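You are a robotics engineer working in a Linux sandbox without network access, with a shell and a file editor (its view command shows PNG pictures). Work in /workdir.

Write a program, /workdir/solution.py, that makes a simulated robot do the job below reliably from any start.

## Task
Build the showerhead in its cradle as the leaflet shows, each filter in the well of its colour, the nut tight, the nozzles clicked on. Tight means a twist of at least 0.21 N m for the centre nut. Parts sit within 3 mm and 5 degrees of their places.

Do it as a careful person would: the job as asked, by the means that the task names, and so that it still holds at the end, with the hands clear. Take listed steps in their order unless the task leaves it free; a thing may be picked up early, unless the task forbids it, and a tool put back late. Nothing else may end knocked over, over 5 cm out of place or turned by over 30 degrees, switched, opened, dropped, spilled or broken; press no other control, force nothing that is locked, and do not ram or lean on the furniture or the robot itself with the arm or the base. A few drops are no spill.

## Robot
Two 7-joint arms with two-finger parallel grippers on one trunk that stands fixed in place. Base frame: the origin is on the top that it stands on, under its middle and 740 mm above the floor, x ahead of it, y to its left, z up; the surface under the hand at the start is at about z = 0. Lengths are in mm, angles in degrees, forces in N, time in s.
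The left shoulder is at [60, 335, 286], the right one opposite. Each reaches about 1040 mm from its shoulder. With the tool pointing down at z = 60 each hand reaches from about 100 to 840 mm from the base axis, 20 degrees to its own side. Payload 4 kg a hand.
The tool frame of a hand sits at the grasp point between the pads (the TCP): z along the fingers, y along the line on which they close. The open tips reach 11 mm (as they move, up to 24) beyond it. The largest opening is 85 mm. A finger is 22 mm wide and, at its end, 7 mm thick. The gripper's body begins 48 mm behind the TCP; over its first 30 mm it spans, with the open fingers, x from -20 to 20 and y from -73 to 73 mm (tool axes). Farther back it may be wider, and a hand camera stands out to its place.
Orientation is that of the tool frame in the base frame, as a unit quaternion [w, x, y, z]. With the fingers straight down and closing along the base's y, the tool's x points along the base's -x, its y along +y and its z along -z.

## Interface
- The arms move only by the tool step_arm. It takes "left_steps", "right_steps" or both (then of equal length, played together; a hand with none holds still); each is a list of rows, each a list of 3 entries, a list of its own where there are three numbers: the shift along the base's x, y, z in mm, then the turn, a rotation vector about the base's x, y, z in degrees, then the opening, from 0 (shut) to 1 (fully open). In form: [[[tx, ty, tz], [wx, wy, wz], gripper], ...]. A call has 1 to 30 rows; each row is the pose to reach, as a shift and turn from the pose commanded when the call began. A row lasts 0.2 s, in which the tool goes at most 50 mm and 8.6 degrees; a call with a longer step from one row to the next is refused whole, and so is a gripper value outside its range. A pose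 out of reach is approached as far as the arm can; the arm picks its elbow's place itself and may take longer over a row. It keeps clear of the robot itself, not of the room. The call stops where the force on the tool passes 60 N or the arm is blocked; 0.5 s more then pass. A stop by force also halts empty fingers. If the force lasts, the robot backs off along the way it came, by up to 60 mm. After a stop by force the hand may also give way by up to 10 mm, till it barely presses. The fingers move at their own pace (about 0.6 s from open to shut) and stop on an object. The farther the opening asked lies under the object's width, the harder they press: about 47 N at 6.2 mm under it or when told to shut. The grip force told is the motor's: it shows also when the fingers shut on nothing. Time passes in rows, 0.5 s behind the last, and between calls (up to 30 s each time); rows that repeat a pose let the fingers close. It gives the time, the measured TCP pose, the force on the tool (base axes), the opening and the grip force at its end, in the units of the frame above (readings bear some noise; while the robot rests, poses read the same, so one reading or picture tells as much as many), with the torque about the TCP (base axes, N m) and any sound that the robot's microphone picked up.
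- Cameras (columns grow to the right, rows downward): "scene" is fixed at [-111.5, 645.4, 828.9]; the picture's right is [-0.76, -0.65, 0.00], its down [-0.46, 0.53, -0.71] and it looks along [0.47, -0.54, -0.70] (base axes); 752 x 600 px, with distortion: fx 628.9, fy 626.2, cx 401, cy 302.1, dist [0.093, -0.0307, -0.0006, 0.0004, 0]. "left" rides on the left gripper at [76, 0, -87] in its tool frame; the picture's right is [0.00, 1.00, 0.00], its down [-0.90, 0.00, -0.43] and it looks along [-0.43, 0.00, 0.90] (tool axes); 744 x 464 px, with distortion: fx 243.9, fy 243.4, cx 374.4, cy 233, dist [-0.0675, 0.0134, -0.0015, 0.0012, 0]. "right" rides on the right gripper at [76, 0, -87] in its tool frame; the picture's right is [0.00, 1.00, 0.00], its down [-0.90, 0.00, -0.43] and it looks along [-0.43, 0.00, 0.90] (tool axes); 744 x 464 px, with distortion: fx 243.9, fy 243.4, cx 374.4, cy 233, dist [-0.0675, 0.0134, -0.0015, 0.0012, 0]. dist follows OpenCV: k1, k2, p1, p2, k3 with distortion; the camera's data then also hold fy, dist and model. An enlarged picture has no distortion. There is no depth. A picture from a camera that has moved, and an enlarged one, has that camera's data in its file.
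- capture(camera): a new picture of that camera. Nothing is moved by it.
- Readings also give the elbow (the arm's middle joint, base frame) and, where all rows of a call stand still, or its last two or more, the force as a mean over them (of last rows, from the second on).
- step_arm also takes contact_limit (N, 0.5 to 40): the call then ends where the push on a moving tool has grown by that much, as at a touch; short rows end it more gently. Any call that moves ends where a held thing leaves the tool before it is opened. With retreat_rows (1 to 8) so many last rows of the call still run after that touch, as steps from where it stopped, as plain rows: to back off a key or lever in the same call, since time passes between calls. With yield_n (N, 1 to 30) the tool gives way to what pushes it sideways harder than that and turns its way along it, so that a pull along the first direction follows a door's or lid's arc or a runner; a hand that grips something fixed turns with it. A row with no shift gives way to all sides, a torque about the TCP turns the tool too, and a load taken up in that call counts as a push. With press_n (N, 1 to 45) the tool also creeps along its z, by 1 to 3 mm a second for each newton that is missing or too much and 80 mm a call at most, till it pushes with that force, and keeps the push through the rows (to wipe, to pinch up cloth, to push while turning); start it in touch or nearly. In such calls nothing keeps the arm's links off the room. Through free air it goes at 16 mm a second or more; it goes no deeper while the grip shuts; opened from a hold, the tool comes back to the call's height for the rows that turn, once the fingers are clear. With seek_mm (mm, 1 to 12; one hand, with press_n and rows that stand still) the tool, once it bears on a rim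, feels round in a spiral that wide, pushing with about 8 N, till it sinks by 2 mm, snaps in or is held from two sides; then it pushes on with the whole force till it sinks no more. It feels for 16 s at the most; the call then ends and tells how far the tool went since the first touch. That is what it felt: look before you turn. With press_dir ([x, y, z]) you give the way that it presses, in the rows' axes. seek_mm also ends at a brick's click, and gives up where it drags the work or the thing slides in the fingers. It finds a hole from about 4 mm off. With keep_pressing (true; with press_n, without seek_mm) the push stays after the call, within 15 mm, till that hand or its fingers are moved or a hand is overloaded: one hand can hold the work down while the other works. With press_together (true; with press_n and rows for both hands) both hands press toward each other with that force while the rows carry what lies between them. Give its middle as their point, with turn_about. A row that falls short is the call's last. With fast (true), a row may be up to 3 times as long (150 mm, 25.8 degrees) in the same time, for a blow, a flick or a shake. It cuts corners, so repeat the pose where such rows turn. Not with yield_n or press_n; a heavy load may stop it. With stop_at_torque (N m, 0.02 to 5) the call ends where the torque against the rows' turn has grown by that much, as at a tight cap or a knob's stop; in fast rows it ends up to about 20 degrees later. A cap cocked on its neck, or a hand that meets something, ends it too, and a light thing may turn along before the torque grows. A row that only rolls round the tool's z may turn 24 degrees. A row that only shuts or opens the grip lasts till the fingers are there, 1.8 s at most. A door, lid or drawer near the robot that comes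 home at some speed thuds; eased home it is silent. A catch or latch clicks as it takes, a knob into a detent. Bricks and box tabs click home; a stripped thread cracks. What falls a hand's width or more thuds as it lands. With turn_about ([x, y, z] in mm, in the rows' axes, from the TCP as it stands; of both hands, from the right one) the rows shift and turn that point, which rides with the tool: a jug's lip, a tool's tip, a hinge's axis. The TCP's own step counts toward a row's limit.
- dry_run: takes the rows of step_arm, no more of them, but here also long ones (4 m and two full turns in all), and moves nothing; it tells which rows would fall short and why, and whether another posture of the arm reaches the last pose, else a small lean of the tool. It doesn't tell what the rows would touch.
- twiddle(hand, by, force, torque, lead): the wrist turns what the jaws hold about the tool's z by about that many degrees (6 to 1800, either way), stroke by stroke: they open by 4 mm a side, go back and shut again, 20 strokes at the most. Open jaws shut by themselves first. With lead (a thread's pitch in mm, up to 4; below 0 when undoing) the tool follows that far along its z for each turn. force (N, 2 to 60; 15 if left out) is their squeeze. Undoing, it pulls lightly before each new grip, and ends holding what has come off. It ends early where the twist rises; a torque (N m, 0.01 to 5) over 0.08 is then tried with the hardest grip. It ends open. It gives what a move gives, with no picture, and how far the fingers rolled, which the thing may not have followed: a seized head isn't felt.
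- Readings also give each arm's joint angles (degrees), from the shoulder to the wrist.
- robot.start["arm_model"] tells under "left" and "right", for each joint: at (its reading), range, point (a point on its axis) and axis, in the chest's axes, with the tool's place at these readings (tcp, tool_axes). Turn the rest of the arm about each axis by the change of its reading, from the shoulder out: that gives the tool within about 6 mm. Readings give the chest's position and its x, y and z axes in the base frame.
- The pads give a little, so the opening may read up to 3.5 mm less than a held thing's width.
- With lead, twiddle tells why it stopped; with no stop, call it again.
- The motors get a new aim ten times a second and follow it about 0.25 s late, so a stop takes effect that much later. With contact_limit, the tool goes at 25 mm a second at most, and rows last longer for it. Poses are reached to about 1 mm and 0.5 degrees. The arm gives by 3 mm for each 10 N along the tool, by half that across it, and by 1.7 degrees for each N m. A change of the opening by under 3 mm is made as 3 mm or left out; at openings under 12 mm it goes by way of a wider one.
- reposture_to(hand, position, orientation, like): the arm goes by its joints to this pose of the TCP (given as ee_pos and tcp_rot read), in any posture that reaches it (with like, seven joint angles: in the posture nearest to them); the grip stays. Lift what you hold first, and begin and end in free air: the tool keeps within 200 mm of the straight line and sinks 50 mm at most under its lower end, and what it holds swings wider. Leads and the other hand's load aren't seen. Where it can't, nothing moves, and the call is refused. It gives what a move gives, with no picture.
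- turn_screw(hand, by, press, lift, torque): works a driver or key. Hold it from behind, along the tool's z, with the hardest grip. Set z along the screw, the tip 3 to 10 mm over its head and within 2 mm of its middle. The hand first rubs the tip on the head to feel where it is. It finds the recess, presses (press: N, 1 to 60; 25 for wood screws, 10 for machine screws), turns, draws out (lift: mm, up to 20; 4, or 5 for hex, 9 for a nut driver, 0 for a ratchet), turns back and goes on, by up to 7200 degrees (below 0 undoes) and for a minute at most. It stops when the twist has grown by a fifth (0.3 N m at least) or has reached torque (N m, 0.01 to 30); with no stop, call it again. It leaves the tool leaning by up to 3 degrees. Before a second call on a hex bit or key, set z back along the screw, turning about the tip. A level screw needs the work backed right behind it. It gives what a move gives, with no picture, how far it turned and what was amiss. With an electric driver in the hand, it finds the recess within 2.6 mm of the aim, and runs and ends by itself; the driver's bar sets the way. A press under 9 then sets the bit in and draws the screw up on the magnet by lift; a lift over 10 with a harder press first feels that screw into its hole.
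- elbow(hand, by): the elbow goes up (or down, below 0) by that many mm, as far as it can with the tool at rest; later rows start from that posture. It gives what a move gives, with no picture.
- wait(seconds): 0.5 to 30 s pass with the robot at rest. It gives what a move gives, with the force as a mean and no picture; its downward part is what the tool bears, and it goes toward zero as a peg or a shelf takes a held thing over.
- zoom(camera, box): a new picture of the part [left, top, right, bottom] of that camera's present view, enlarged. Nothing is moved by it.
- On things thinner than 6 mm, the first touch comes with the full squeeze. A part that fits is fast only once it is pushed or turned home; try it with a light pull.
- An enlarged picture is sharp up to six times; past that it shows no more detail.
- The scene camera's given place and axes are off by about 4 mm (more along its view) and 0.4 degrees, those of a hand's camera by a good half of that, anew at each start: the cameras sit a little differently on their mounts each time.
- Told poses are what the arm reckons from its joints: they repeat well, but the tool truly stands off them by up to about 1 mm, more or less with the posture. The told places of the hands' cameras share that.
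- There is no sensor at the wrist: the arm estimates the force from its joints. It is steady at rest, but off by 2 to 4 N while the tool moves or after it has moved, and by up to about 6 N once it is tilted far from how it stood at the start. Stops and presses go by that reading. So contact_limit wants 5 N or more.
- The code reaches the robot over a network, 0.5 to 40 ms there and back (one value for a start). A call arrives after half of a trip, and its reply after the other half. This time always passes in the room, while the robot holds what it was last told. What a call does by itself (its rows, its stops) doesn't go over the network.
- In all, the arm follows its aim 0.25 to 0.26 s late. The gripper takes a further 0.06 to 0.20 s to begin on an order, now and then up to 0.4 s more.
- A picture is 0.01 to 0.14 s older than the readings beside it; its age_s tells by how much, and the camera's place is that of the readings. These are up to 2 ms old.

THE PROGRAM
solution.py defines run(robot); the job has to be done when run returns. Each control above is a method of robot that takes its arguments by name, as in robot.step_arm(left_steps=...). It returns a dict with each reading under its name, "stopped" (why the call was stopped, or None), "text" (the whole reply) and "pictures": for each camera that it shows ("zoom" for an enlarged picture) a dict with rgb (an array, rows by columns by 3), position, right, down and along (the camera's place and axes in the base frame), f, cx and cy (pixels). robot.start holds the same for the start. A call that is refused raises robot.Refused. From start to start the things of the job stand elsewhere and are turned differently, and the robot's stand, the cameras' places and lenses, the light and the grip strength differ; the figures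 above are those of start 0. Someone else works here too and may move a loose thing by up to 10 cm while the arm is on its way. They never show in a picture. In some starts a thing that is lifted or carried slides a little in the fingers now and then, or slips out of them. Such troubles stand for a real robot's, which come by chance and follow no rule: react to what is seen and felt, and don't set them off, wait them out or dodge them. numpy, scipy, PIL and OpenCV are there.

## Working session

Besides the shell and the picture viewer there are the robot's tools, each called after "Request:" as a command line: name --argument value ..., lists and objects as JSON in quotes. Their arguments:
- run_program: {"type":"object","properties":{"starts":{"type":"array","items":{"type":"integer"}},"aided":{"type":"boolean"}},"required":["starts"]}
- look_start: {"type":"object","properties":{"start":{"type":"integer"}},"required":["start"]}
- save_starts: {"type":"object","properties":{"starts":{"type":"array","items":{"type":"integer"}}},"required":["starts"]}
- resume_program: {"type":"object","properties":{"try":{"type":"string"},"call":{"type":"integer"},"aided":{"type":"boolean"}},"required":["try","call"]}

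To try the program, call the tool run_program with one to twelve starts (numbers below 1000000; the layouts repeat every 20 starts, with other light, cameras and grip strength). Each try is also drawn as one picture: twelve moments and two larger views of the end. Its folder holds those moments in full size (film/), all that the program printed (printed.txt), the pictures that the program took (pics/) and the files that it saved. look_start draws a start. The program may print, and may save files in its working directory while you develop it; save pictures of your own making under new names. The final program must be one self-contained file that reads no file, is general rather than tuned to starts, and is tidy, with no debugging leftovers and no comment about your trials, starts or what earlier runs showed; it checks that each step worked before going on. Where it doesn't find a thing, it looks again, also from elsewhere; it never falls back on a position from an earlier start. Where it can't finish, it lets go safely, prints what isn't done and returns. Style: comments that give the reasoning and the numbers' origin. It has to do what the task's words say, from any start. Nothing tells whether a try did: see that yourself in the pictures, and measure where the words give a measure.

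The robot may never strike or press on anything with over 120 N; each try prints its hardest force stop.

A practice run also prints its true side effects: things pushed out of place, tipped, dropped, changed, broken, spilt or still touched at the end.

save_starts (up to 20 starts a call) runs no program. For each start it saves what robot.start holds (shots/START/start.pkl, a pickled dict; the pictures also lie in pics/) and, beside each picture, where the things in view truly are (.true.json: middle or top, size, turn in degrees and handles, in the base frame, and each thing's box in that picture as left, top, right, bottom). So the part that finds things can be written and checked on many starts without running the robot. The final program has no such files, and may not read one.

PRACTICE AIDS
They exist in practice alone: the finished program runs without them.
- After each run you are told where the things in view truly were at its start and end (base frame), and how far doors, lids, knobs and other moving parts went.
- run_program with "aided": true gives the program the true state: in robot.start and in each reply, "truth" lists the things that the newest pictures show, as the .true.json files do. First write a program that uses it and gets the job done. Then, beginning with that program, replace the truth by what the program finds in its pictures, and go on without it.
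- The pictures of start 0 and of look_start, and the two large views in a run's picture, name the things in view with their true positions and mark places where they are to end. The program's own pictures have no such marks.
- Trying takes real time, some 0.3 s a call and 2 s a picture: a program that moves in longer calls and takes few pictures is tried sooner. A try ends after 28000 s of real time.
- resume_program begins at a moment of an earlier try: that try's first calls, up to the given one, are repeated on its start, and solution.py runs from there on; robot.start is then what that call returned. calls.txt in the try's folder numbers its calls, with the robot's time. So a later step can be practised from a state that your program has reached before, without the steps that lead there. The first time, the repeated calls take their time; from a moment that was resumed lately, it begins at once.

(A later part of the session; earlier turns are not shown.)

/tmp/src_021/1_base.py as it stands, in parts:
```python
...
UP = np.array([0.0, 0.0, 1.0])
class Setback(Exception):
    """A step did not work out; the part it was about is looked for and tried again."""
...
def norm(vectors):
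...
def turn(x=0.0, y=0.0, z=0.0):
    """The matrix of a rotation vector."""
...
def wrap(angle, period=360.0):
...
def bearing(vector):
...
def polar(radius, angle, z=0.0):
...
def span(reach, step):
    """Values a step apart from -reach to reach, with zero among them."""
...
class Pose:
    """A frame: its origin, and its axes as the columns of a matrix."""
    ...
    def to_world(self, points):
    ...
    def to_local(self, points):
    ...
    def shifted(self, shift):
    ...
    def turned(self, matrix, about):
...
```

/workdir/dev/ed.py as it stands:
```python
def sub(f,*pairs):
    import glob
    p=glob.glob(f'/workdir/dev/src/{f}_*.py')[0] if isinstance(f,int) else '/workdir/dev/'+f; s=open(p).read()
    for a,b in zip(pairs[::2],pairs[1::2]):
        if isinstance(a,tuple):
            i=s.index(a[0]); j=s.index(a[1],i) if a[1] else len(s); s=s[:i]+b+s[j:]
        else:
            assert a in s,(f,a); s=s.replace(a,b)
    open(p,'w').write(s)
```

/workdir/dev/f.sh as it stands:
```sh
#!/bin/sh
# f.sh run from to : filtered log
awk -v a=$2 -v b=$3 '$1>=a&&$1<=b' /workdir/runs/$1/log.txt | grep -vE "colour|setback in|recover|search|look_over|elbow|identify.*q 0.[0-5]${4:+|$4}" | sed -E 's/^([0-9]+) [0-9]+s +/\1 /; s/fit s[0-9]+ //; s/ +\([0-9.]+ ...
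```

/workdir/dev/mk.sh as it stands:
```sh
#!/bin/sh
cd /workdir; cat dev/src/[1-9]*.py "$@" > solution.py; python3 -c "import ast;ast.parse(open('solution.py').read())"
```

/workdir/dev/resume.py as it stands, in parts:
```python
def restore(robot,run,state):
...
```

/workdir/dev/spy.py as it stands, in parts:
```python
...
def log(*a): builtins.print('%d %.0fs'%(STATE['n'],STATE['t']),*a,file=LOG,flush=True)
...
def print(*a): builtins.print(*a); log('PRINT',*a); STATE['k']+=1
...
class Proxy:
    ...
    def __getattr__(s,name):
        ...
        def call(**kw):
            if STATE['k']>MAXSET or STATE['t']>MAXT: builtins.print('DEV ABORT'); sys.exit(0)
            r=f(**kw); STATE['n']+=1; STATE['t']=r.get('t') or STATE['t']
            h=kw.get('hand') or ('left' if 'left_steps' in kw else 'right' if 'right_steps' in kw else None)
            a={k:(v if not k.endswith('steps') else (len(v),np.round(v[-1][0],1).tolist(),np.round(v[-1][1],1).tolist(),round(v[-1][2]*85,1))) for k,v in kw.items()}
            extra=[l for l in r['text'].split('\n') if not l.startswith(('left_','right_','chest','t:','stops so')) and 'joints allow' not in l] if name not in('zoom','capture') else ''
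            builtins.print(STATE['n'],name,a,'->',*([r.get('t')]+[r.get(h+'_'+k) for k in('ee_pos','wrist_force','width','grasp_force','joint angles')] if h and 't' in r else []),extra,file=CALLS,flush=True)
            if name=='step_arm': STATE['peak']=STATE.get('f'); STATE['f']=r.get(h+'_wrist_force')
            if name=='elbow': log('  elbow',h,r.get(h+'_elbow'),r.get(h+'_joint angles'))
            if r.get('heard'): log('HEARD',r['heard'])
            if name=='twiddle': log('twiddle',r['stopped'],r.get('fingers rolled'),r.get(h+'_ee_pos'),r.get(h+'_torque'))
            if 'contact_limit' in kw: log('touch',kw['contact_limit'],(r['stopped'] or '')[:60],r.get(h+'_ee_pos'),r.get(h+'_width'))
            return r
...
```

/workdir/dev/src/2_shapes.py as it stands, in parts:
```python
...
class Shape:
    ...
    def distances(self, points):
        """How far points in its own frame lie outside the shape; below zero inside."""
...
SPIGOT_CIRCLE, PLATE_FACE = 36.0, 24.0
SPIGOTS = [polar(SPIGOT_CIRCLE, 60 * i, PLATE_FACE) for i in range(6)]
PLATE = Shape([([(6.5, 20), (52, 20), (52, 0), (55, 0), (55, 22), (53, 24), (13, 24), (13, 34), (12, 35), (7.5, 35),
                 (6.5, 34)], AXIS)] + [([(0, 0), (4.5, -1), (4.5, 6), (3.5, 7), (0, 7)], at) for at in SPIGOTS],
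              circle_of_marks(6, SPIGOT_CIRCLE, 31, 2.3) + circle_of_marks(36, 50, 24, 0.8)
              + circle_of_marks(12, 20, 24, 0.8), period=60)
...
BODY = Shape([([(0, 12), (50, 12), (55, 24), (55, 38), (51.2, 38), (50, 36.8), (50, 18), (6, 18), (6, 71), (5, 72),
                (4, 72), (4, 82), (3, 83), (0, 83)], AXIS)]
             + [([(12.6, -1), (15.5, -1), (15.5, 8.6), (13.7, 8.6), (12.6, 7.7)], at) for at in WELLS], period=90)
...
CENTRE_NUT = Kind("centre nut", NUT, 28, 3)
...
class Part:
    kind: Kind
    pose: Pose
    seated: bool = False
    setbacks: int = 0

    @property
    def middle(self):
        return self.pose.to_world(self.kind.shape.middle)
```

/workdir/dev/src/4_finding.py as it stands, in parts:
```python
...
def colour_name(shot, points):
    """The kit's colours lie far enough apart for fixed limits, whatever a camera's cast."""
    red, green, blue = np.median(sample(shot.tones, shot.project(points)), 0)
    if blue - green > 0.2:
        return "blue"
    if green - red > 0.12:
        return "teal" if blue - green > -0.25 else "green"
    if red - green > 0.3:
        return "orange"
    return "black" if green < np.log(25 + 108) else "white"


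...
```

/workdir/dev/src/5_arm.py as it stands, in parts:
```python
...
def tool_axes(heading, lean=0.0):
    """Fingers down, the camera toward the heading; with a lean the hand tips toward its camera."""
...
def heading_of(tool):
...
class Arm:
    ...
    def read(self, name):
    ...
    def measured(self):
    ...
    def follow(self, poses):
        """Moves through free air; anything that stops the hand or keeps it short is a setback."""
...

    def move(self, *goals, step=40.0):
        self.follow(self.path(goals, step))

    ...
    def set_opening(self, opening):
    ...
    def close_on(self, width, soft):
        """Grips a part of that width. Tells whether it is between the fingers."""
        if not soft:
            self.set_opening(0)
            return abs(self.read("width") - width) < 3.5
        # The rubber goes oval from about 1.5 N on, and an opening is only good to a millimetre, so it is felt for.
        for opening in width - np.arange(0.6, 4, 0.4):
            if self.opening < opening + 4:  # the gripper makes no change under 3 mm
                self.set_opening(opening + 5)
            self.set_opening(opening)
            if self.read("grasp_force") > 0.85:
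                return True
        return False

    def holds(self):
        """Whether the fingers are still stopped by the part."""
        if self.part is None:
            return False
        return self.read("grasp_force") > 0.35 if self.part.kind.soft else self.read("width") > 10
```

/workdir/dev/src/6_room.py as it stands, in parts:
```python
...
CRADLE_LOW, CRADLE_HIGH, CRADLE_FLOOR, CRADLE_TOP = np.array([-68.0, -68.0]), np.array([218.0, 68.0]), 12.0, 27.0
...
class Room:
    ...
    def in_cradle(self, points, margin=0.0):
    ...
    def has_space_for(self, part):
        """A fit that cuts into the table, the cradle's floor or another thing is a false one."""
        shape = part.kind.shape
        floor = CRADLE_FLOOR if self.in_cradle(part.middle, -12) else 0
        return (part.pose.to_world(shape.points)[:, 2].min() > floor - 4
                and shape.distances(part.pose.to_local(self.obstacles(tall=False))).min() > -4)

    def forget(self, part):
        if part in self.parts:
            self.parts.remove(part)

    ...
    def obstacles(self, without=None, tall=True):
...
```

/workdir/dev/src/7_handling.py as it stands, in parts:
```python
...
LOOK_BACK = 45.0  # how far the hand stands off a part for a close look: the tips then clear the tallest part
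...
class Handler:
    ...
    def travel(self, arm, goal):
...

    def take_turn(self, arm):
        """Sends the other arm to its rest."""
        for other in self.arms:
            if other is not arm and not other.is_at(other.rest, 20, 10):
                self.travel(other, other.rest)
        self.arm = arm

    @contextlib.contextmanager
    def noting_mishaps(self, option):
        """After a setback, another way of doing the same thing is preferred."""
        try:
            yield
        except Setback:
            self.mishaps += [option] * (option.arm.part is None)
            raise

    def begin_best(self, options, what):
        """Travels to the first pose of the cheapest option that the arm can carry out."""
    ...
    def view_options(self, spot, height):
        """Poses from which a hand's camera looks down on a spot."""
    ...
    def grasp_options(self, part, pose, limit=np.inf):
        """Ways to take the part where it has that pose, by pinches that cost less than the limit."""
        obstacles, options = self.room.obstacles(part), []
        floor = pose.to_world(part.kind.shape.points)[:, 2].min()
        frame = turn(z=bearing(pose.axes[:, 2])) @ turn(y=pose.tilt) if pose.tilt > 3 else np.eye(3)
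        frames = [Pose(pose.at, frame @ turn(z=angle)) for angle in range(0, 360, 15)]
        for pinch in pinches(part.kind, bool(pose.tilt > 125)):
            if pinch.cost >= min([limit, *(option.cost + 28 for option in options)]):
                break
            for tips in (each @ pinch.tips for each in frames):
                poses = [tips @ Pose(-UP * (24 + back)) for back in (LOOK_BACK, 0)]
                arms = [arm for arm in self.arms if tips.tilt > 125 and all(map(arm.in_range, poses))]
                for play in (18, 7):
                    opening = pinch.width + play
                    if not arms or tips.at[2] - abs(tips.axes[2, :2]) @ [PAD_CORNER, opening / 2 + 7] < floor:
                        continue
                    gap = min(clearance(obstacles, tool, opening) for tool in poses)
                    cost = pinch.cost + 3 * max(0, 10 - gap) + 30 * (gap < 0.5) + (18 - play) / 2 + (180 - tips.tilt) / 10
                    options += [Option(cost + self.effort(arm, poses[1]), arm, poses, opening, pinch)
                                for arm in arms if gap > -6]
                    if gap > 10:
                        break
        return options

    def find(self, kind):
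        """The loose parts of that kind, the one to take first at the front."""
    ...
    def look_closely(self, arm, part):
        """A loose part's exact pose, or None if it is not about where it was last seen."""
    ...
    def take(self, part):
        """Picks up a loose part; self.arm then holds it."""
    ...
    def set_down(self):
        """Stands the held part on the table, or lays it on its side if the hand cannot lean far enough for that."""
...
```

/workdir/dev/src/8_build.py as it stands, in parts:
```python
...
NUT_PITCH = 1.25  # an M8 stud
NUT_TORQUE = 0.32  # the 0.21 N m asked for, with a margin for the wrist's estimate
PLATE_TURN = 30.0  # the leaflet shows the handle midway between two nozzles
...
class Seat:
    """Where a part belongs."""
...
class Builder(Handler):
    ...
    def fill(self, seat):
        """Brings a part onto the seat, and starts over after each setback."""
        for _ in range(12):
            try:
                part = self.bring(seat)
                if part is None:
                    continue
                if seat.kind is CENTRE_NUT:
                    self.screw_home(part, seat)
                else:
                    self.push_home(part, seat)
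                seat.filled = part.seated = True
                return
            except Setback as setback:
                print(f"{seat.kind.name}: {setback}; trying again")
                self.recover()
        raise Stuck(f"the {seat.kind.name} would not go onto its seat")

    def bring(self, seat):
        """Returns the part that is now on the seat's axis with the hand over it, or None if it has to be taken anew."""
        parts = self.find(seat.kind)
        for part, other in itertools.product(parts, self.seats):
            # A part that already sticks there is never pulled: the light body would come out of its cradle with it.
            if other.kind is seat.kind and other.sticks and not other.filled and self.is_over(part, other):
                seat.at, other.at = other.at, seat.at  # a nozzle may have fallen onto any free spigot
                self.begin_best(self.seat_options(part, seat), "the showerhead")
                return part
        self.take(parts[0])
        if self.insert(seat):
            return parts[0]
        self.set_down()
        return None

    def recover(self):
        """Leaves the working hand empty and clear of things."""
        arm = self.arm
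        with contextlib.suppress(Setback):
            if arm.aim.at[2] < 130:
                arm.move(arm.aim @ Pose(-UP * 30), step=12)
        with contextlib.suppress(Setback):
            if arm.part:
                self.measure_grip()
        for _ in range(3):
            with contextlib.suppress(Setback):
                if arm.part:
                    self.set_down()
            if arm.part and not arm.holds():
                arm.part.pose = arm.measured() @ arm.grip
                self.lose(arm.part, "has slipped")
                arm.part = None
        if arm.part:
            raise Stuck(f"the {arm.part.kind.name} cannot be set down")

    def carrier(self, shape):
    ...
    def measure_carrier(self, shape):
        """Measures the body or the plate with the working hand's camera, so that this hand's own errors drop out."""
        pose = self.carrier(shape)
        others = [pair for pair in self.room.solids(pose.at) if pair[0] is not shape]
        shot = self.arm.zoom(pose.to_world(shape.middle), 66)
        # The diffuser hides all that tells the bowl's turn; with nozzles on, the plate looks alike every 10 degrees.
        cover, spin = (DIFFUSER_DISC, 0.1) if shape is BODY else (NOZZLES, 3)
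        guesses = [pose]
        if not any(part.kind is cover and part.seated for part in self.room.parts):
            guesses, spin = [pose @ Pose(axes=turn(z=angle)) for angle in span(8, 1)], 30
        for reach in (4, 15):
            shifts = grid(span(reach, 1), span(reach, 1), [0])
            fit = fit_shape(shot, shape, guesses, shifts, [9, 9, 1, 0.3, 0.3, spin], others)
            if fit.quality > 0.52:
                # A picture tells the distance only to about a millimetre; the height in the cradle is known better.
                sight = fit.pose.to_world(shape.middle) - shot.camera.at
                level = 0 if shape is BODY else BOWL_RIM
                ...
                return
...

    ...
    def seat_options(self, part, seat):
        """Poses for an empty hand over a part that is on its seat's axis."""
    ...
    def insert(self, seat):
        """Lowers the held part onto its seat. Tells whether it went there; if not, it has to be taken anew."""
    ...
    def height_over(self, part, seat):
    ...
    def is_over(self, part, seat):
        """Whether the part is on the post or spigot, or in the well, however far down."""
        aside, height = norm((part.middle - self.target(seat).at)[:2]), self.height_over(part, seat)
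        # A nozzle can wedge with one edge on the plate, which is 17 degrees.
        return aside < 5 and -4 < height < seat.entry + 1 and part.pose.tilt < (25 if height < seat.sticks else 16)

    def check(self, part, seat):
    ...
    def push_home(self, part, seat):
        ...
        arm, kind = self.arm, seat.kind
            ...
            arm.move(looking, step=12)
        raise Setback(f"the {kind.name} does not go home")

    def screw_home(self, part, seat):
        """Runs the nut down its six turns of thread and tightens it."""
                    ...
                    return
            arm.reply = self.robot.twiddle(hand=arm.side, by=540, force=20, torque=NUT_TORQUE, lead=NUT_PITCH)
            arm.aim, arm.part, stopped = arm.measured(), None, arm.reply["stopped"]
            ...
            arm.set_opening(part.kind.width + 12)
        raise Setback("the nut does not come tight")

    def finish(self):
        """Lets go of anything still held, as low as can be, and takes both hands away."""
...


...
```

```bash
cd /workdir/dev; cat > /tmp/p.py <<'E'
exec(open('/workdir/dev/ed.py').read())
sub(4,'''    if blue - green > 0.2:''','''    if blue - green > 0.12:''')
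sub(2,'''    setbacks: int = 0
''','''    perched: bool = False  # it lies on top of a post or spigot, and pressing has not started it
    setbacks: int = 0
''')
sub(5,('        for opening in width - np.arange(0.6, 4, 0.4):','    def holds'),'''        opening = width - 0.6
        for _ in range(10):
            if self.opening < opening + 4:  # the gripper makes no change under 3 mm
                self.set_opening(opening + 5)
            self.set_opening(opening)
            if 0.85 < self.read("grasp_force") < 2.2:
                return True
            opening += 0.4 if self.read("grasp_force") > 1 else -0.4
        return False

''')
sub(6,('        floor = CRADLE_FLOOR if','    def forget'),'''        floor = CRADLE_FLOOR if self.in_cradle(part.middle, -12) else 0
        known = any(old.kind.shape is shape and norm(old.middle - part.middle) < 8 for old in self.parts)
        return (not known and part.pose.to_world(shape.points)[:, 2].min() > floor - 4
                and shape.distances(part.pose.to_local(self.obstacles(tall=False))).min() > -4)

''')
sub(7,'''                    cost = pinch.cost + 3 * max(0, 10 - gap) + 30 * (gap < 0.5) + (18 - play) / 2 + (180 - tips.tilt) / 10
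''','''                    tightness = 3 * max(0, 10 - gap) + 20 * max(0, 1.5 - gap) + (18 - play) / 2
                    cost = pinch.cost + tightness + (180 - tips.tilt) / 10
''')
sub(8,('        parts = self.find(seat.kind)','    def recover'),'''        part = self.find(seat.kind)[0]
        # A part that already sticks on a post or spigot is never pulled: it would lift the light body out of its cradle.
        if seat.sticks and self.room.in_cradle(part.middle) and not part.perched:
            arm = self.begin_best(self.view_options(self.room.body.at, 165), "the showerhead").arm
            self.measure_carrier(seat.carrier)
            part.pose = self.look_closely(arm, part) or part.pose
            for other in self.seats:
                if other.kind is seat.kind and not other.filled and self.is_over(part, other):
                    seat.at, other.at = other.at, seat.at  # a nozzle may have fallen onto any free spigot
                    self.begin_best(self.seat_options(part, seat), "the showerhead")
                    return part
        self.take(part)
        part.perched = False
        if self.insert(seat):
            return part
        self.set_down()
        return None

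''',
'''            guesses, spin = [pose @ Pose(axes=turn(z=angle)) for angle in span(8, 1)], 30
''','''            guesses, spin = [pose @ Pose(axes=turn(z=angle)) for angle in span(8 if shape is BODY else 30, 1)], 30
''',
'''        # A nozzle can wedge with one edge on the plate, which is 17 degrees.
        return aside < 5 and -4 < height < seat.entry + 1 and part.pose.tilt < (25 if height < seat.sticks else 16)
''','''        # A nozzle can wedge with one edge on the plate, which is 17 degrees; the seal cocks as far on its post.
        return aside < 6 and -4 < height < seat.entry + 1 and part.pose.tilt < 25
''',
'''        raise Setback(f"the {kind.name} does not go home")''','''        part.perched = self.height_over(part, seat) > seat.sticks
        raise Setback(f"the {kind.name} does not go home")''',
'''                    self.screw_home(part, seat)
''','''                    self.screw_home(part, seat)
                    self.true_up_plate(part, seat)
''',
'''    def finish(self):''','''    def true_up_plate(self, nut, seat):
        """If the nut has dragged the plate round, eases it, turns the plate back by a spigot and tightens again."""
        arm, plate, start = self.arm, self.carrier(PLATE), 0.0
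        for attempt in range(3):
            over_nut = arm.aim
            arm.move(Pose([*(plate.at - polar(60, heading_of(over_nut)))[:2], 150], over_nut.axes))
            self.measure_carrier(PLATE)
            error = wrap(plate.yaw - self.room.body.yaw - PLATE_TURN, PLATE.period)
            if abs(error) < 3.5:
                return
            arm.move(over_nut, over_nut.shifted(-UP * LOOK_BACK), step=12)
            self.twiddle(nut, -180, 60)
            arm.move(over_nut, step=12)
            heading = min((plate.yaw + bearing(spigot) for spigot in SPIGOTS), key=lambda each: abs(wrap(each - heading_of(over_nut))))
            hold = Pose(plate.at + polar(SPIGOT_CIRCLE, heading, PLATE_FACE + 2 + 24), tool_axes(heading))
            opening, arm.opening = arm.opening, 18
            arm.move(Pose([*hold.at[:2], over_nut.at[2]], hold.axes), hold, step=12)
            arm.set_opening(0)
            start = start - error if attempt else 0  # a drag that comes again is allowed for
            arm.follow([hold.turned(turn(z=angle), plate.at) for angle in np.linspace(0, start - error, 12)])
            arm.set_opening(18)
            arm.move(Pose([*arm.aim.at[:2], over_nut.at[2]], arm.aim.axes), over_nut, step=12)
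            arm.set_opening(opening)
            plate.axes = turn(z=start - error) @ plate.axes
            self.screw_home(nut, seat)

    def finish(self):''',
('            arm.reply = self.robot.twiddle(','        raise Setback("the nut does not'),'''            stopped = self.twiddle(part, 540, 20, torque=NUT_TORQUE)
''',
'''    def screw_home(self, part, seat):''','''    def twiddle(self, nut, angle, squeeze, **limit):
        """Turns the nut by that angle, stroke by stroke, and lets go. Returns why it stopped sooner, if it did."""
        arm, lead = self.arm, float(np.copysign(NUT_PITCH, angle))
        reply = self.robot.twiddle(hand=arm.side, by=angle, force=squeeze, lead=lead, **limit)
        arm.reply, arm.part = reply, None
        arm.aim = arm.measured()
        nut.pose = nut.pose.shifted(-UP * lead * abs(reply["fingers rolled"]) / 360)
        arm.set_opening(nut.kind.width + 12)
        return reply["stopped"]

    def screw_home(self, part, seat):''')
E
python3 /tmp/p.py; cat /tmp/e4.py; ls ../runs/026_start265 ../runs/025_start279 | tr '\n' ' '; ./f.sh 026_start265 377 400 | head -12; grep -E "^[0-9]+ [0-9]+s fill" ../runs/025_start279/log.txt | head -12;  grep -E "left" ../runs/025_start279/trace.txt | grep step_arm | awk '$1>=165&&$1<=300' | sed -E "s/\{.*\} ->//" | grep -E "3(29|30)\.[0-9]\] " | cut -c1-150
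```

```text
def run(robot):
    global ASIDE
    ASIDE=9
    b=restore(robot,'022_start236',300)
    H=b.holding; off=[np.zeros(3)]
    b.holding=lambda t,h,z:H(t.shifted(off[0]),h,z)
    for i,sp in enumerate(SPIGOTS):
        off[0]=polar(1.1,100*i); log('OFFSET',off[0].round(1))
        b.fill(Seat(NOZZLES, PLATE, sp, 7, 5.7))
    b.finish()
../runs/025_start279: calls.txt film film.png log.txt map.png pics printed.txt shots.pkl solution.py start.pkl state108.pkl state245.pkl state264.pkl state325.pkl state343.pkl state35.pkl state363.pkl state39.pkl state419.pkl state448.pkl state530.pkl state561.pkl state590.pkl state620.pkl state673.pkl state80.pkl trace.txt  ../runs/026_start265: calls.txt film film.png log.txt map.png pics printed.txt shots.pkl solution.py start.pkl state117.pkl state133.pkl state169.pkl state185.pkl state231.pkl state277.pkl state295.pkl state36.pkl state393.pkl state41.pkl state422.pkl state451.pkl state478.pkl state523.pkl state553.pkl state632.pkl trace.txt 377 check NUT [270.3 100. 72.7] tilt 0.2 yaw 69.0 q 0.85
392 twist_on 14 calls 0.47
393 fill nozzle
393 take nozzle
396 chose it left cost 0.4 pinch 0 tilt 0 head 270 open 38 [188. 1. 27.] failed 0
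397 look_closely NOZZLE [188. 1.5 -0.2] tilt 0.1 yaw 15.9 q 0.91
397 look_closely NOZZLE [187.9 1.5 13.3] tilt 180.0 yaw -4.4 q 0.49
399 touch 10 [188.0, 2.0, 26.6] 37.2
39 46s fill post seal
80 98s fill cotton filter
108 130s fill carbon filter
245 325s fill citrus filter
264 355s fill mineral filter
325 425s fill diffuser disc
343 452s fill spray plate
363 478s fill centre nut
419 704s fill nozzle
448 738s fill nozzle
530 876s fill nozzle
561 910s fill nozzle
247 step_arm  332.0 [256.9, 385.7, 329.7] [-2.0, -0.5, -0.7] 29.2 0.1 [-92.2, 41.4, -130.6, 113.2, -149.8, -95.8, 136.4] []
```

```bash
cd /workdir/dev; cat > /tmp/e5.py <<'E'
def run(robot):
    if robot.start['t']>500:
        b=restore(robot,'026_start265',393)
        nut=[p for p in b.room.parts if p.kind is CENTRE_NUT][0]
        b.true_up_plate(nut,Seat(CENTRE_NUT, PLATE, UP * PLATE.height, 10, 7.5))
        b.finish()
        return
    b=restore(robot,'025_start279',245); a=b.arms[0]; robot=b.robot
    like=list(robot.start['left_joint angles']); print('like',like,'now',a.read('joint angles'))
    def rep(tool,like):
        x,y,z,w=Rotation.from_matrix(tool.axes).as_quat()
        try:
            r=robot.reposture_to(hand='left',position=tool.at.tolist(),orientation=[w,x,y,z],like=like); a.reply=r; a.aim=a.measured()
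            builtins.print('done',r['t'],r['stopped'],a.read('joint angles'),a.read('elbow'),a.read('ee_pos')); return True
        except robot.Refused as e: builtins.print('refused',e)
    for tool in (a.rest,Pose([330,335,200],a.rest.axes),Pose([380,335,120],a.rest.axes),Pose([380,335,200],tool_axes(0,-30))):
        with contextlib.suppress(Setback): a.move(tool)
        builtins.print('at',a.reply['t'],a.read('ee_pos'),a.read('joint angles'))
        if rep(tool,[0,0,0,114,0,80,0]) and abs(a.read('joint angles')[4])<90: break
E
./mk.sh dev/spy.py dev/resume.py /tmp/e5.py
```

```text
(no output)
```

Request:
resume_program --try "025_start279" --call 247

```text
start 279: the program ran to its end; ended at 344 s after 5 calls; force stops 0; side effects: none; picture: runs/027_start279/film.png
truly, at the start (base frame, mm): post seal middle [414.0, 245.0, 12.0], turned 93.0 degrees; cotton filter middle [339.0, 136.0, 12.0], turned 130.0 degrees; carbon filter middle [480.0, 13.0, 12.0], turned -125.0 degrees; citrus filter middle [187.0, 270.0, 12.0], turned 172.0 degrees; mineral filter middle [250.0, 63.0, 12.0], turned 49.0 degrees; diffuser disc middle [125.0, 61.0, 8.0], turned 115.0 degrees; spray plate middle [442.0, -324.0, 18.0], turned -120.0 degrees; nozzle middle [173.0, -63.0, 8.0], turned 133.0 degrees; nozzle middle [160.0, -108.0, 8.0], turned -89.0 degrees; nozzle middle [300.0, -352.0, 8.0], turned -10.0 degrees; nozzle middle [293.0, -279.0, 8.0], turned 5.0 degrees; nozzle middle [313.0, 19.0, 8.0], turned -28.0 degrees; nozzle middle [218.0, -192.0, 8.0], turned -37.0 degrees; centre nut middle [368.0, 63.0, 8.0], turned -23.0 degrees; shower leaflet middle [689.0, 184.0, 133.0], turned -84.0 degrees; showerhead body middle [394.0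, -100.0, 48.0], turned -90.0 degrees
truly, at the end (base frame, mm): post seal middle [320.0, -101.0, 30.0], turned 35.0 degrees; cotton filter middle [342.0, -124.0, 30.0], turned 159.0 degrees; carbon filter middle [343.0, -79.0, 30.0], turned 125.0 degrees; citrus filter middle [187.0, 270.0, 12.0], turned 172.0 degrees; mineral filter middle [250.0, 63.0, 12.0], turned 49.0 degrees; diffuser disc middle [125.0, 61.0, 8.0], turned 115.0 degrees; spray plate middle [442.0, -324.0, 18.0], turned -120.0 degrees; nozzle middle [173.0, -63.0, 8.0], turned 133.0 degrees; nozzle middle [160.0, -108.0, 8.0], turned -89.0 degrees; nozzle middle [300.0, -352.0, 8.0], turned -10.0 degrees; nozzle middle [293.0, -279.0, 8.0], turned 5.0 degrees; nozzle middle [313.0, 19.0, 8.0], turned -28.0 degrees; nozzle middle [218.0, -192.0, 8.0], turned -37.0 degrees; centre nut middle [368.0, 63.0, 8.0], turned -23.0 degrees; shower leaflet middle [689.0, 184.0, 133.0], turned -84.0 degrees; showerhead body middle [394.0, -101.0, 48.0], turned -90.0 degrees
like [16.7, 35.4, -23.4, 62.0, 13.3, 85.0, 142.8] now [-92.1, 41.3, -130.5, 113.2, -149.9, -95.8, 136.4]
at 333.7 [256.6, 385.5, 329.6] [-92.5, 41.9, -131.3, 113.5, -149.6, -95.6, 136.6]
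refused it found no way there; nothing moved
at 336.1 [329.9, 334.3, 200.5] [-66.3, 39.0, -98.8, 123.9, -138.4, -69.0, 127.8]
done 344.5 None [-6.9, 3.5, -6.0, 125.3, 0.6, 51.1, 0.7] [84.0, 337.9, 706.0] [330.0, 334.8, 199.5]
```

Request:
resume_program --try "026_start265" --call 393

```text
start 265: the program ran to its end; ended at 817 s after 33 calls; force stops 0; side effects: none; picture: runs/028_start265/film.png
truly, at the start (base frame, mm): post seal middle [237.0, 296.0, 12.0], turned -100.0 degrees; cotton filter middle [285.0, 224.0, 12.0], turned -118.0 degrees; carbon filter middle [88.0, 191.0, 12.0], turned -34.0 degrees; citrus filter middle [117.0, 113.0, 12.0], turned -164.0 degrees; mineral filter middle [141.0, 336.0, 12.0], turned 141.0 degrees; diffuser disc middle [387.0, 362.0, 8.0], turned -65.0 degrees; spray plate middle [304.0, -80.0, 18.0], turned 118.0 degrees; nozzle middle [334.0, -245.0, 8.0], turned -23.0 degrees; nozzle middle [199.0, -59.0, 8.0], turned 53.0 degrees; nozzle middle [439.0, 15.0, 8.0], turned -7.0 degrees; nozzle middle [117.0, 4.0, 8.0], turned 112.0 degrees; nozzle middle [188.0, 2.0, 8.0], turned 16.0 degrees; nozzle middle [355.0, 223.0, 8.0], turned -25.0 degrees; centre nut middle [407.0, 266.0, 8.0], turned 169.0 degrees; shower leaflet middle [613.0, 401.0, 133.0], turned -100.0 degrees; showerhead body middle [344.0, 100.0, 48.0], turned -90.0 degrees
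truly, at the end (base frame, mm): post seal middle [270.0, 99.0, 30.0], turned -137.0 degrees; cotton filter middle [293.0, 77.0, 30.0], turned -135.0 degrees; diffuser disc middle [270.0, 100.0, 50.0], turned 107.0 degrees; spray plate middle [270.0, 99.0, 56.0], turned 91.0 degrees; nozzle middle [334.0, -245.0, 8.0], turned -23.0 degrees; nozzle middle [199.0, -59.0, 8.0], turned 53.0 degrees; nozzle middle [439.0, 15.0, 8.0], turned -7.0 degrees; nozzle middle [117.0, 4.0, 8.0], turned 112.0 degrees; nozzle middle [188.0, 2.0, 8.0], turned 16.0 degrees; nozzle middle [355.0, 223.0, 8.0], turned -25.0 degrees; centre nut middle [270.0, 100.0, 81.0], turned -64.0 degrees; showerhead body middle [345.0, 99.0, 48.0], turned -90.0 degrees; shower leaflet middle [613.0, 401.0, 133.0], turned -100.0 degrees
```

```bash
cd /workdir/dev; W=170 ./f.sh 028_start265 0 100; grep measure_carrier ../runs/028_start265/log.txt | grep -o "(.*s)"; ls ../runs/027_start279/film
```

```text
3 measure_carrier PLATE [270.5 100.3 37.2] tilt 0.0 yaw 18.7 q 0.70
5 twiddle None -180.0 [270.4, 99.3, 100.4] [0.34, -0.13, -0.13]
14 screw_home centre nut centre nut
15 check NUT [270.4 99. 73. ] tilt 0.2 yaw 46.1 q 0.87
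17 twiddle the twist at the wrist rose to the torque asked for 178.0 [272.8, 100.4, 99.9] [0.06, -0.16, 0.0]
19 check NUT [270.5 99.2 72.4] tilt 0.2 yaw 42.6 q 0.82
27 twist_on 7 calls 0.36
30 measure_carrier PLATE [270.8 98.4 37.9] tilt 0.0 yaw 30.9 q 0.69
(3.2s)
(2.8s)
00_0s.png
01_24s.png
02_46s.png
03_69s.png
04_85s.png
05_110s.png
06_131s.png
07_164s.png
08_193s.png
09_247s.png
10_292s.png
11_344s.png
```

View /workdir/runs/027_start279/film.png

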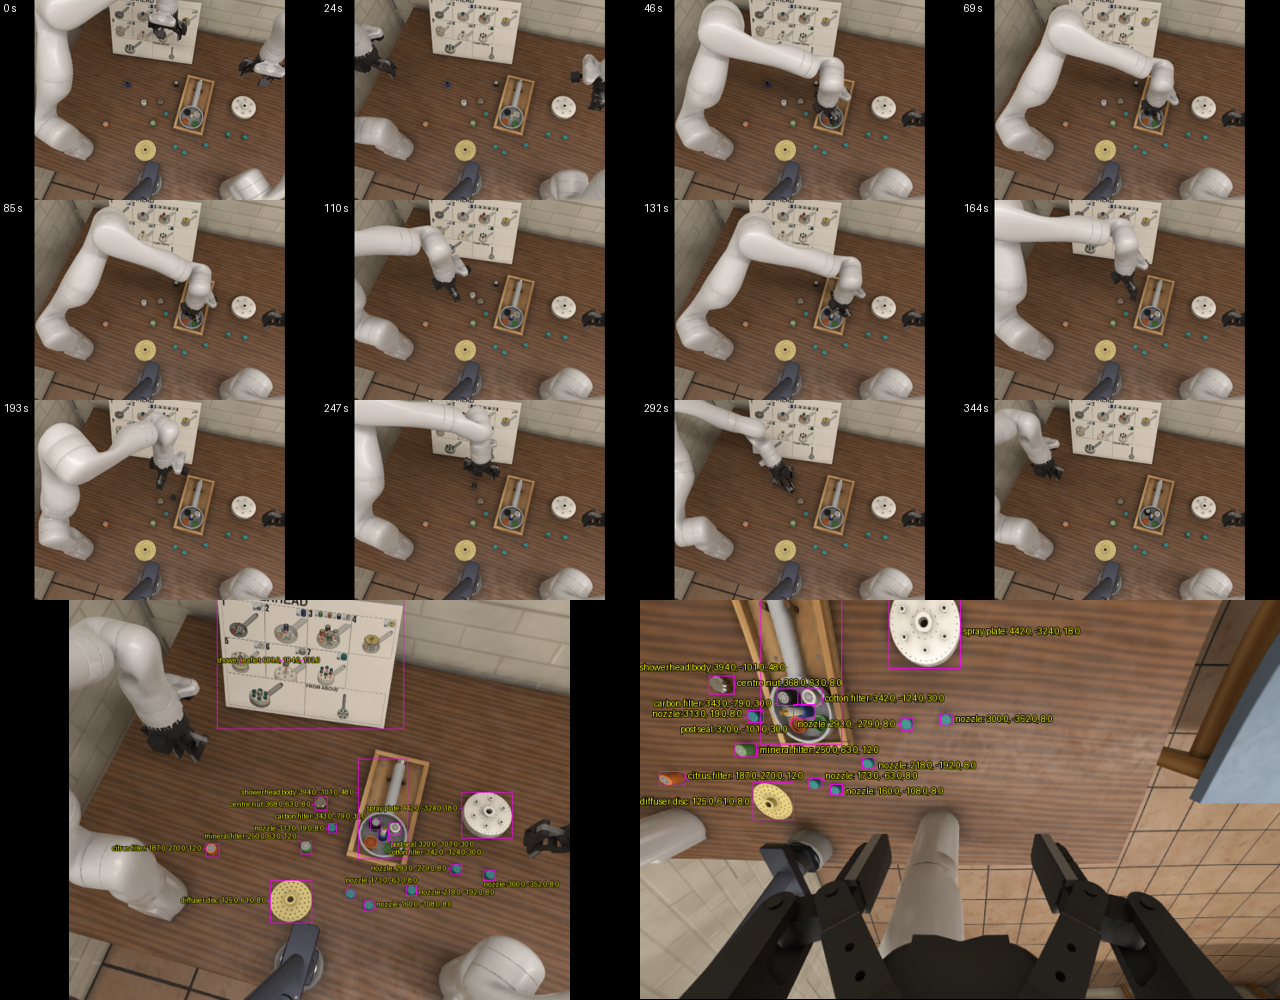

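```bash
cd /workdir/dev; cat > /tmp/p.py <<'E'
exec(open('/workdir/dev/ed.py').read())
sub(5,'''    def move(self, *goals, step=40.0):''','''    def is_wound_up(self):
        """Leaning the hand can leave the shoulder or the wrist half a turn round, near the ends of their joints."""
        joints = np.abs(self.read("joint angles"))
        return joints[0] > 150 or joints[4] > 100

    def reposture(self):
        """Takes the plain posture for the present pose: upper arm upright, only the elbow and the wrist bent."""
        x, y, z, w = Rotation.from_matrix(self.aim.axes).as_quat()
        with contextlib.suppress(self.robot.Refused):
            self.reply = self.robot.reposture_to(hand=self.side, position=self.aim.at.tolist(),
                                                 orientation=[w, x, y, z], like=[0, 0, 0, 125, 0, 50, 0])
        self.aim = self.measured()

    def move(self, *goals, step=40.0):''')
sub(7,'''    @contextlib.contextmanager''','''    def unwind(self, arm):
        """Straightens a wound-up arm where there is room for the hand to swing out by 200 mm."""
        def space(tool):
            return norm(self.room.tall - tool.at).min()

        if arm.is_wound_up():
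            # Low and near the shoulder the wrist is bent little, so it is turned over with little swing.
            tool = max((Pose(arm.shoulder * [1, 1, 0] + polar(270, heading, 200), tool_axes(heading))
                        for heading in span(60, 20)), key=space)
            if space(tool) > 260:
                with contextlib.suppress(Setback):
                    self.travel(arm, tool)
                    arm.reposture()

    @contextlib.contextmanager''')
sub(8,'''        part = self.find(seat.kind)[0]
''','''        self.unwind(self.arm)
        part = self.find(seat.kind)[0]
''')
sub('spy.py',"if name=='elbow': log('  elbow'","if name=='reposture_to': log('REPOSTURE',h,r.get(h+'_joint angles'),r['stopped'])\n            if name=='elbow': log('  elbow'")
E
python3 /tmp/p.py; ./mk.sh dev/spy.py dev/drops.py; python3 undefined.py | grep -iv "unused\|long" | head
```

```text
(no output)
```

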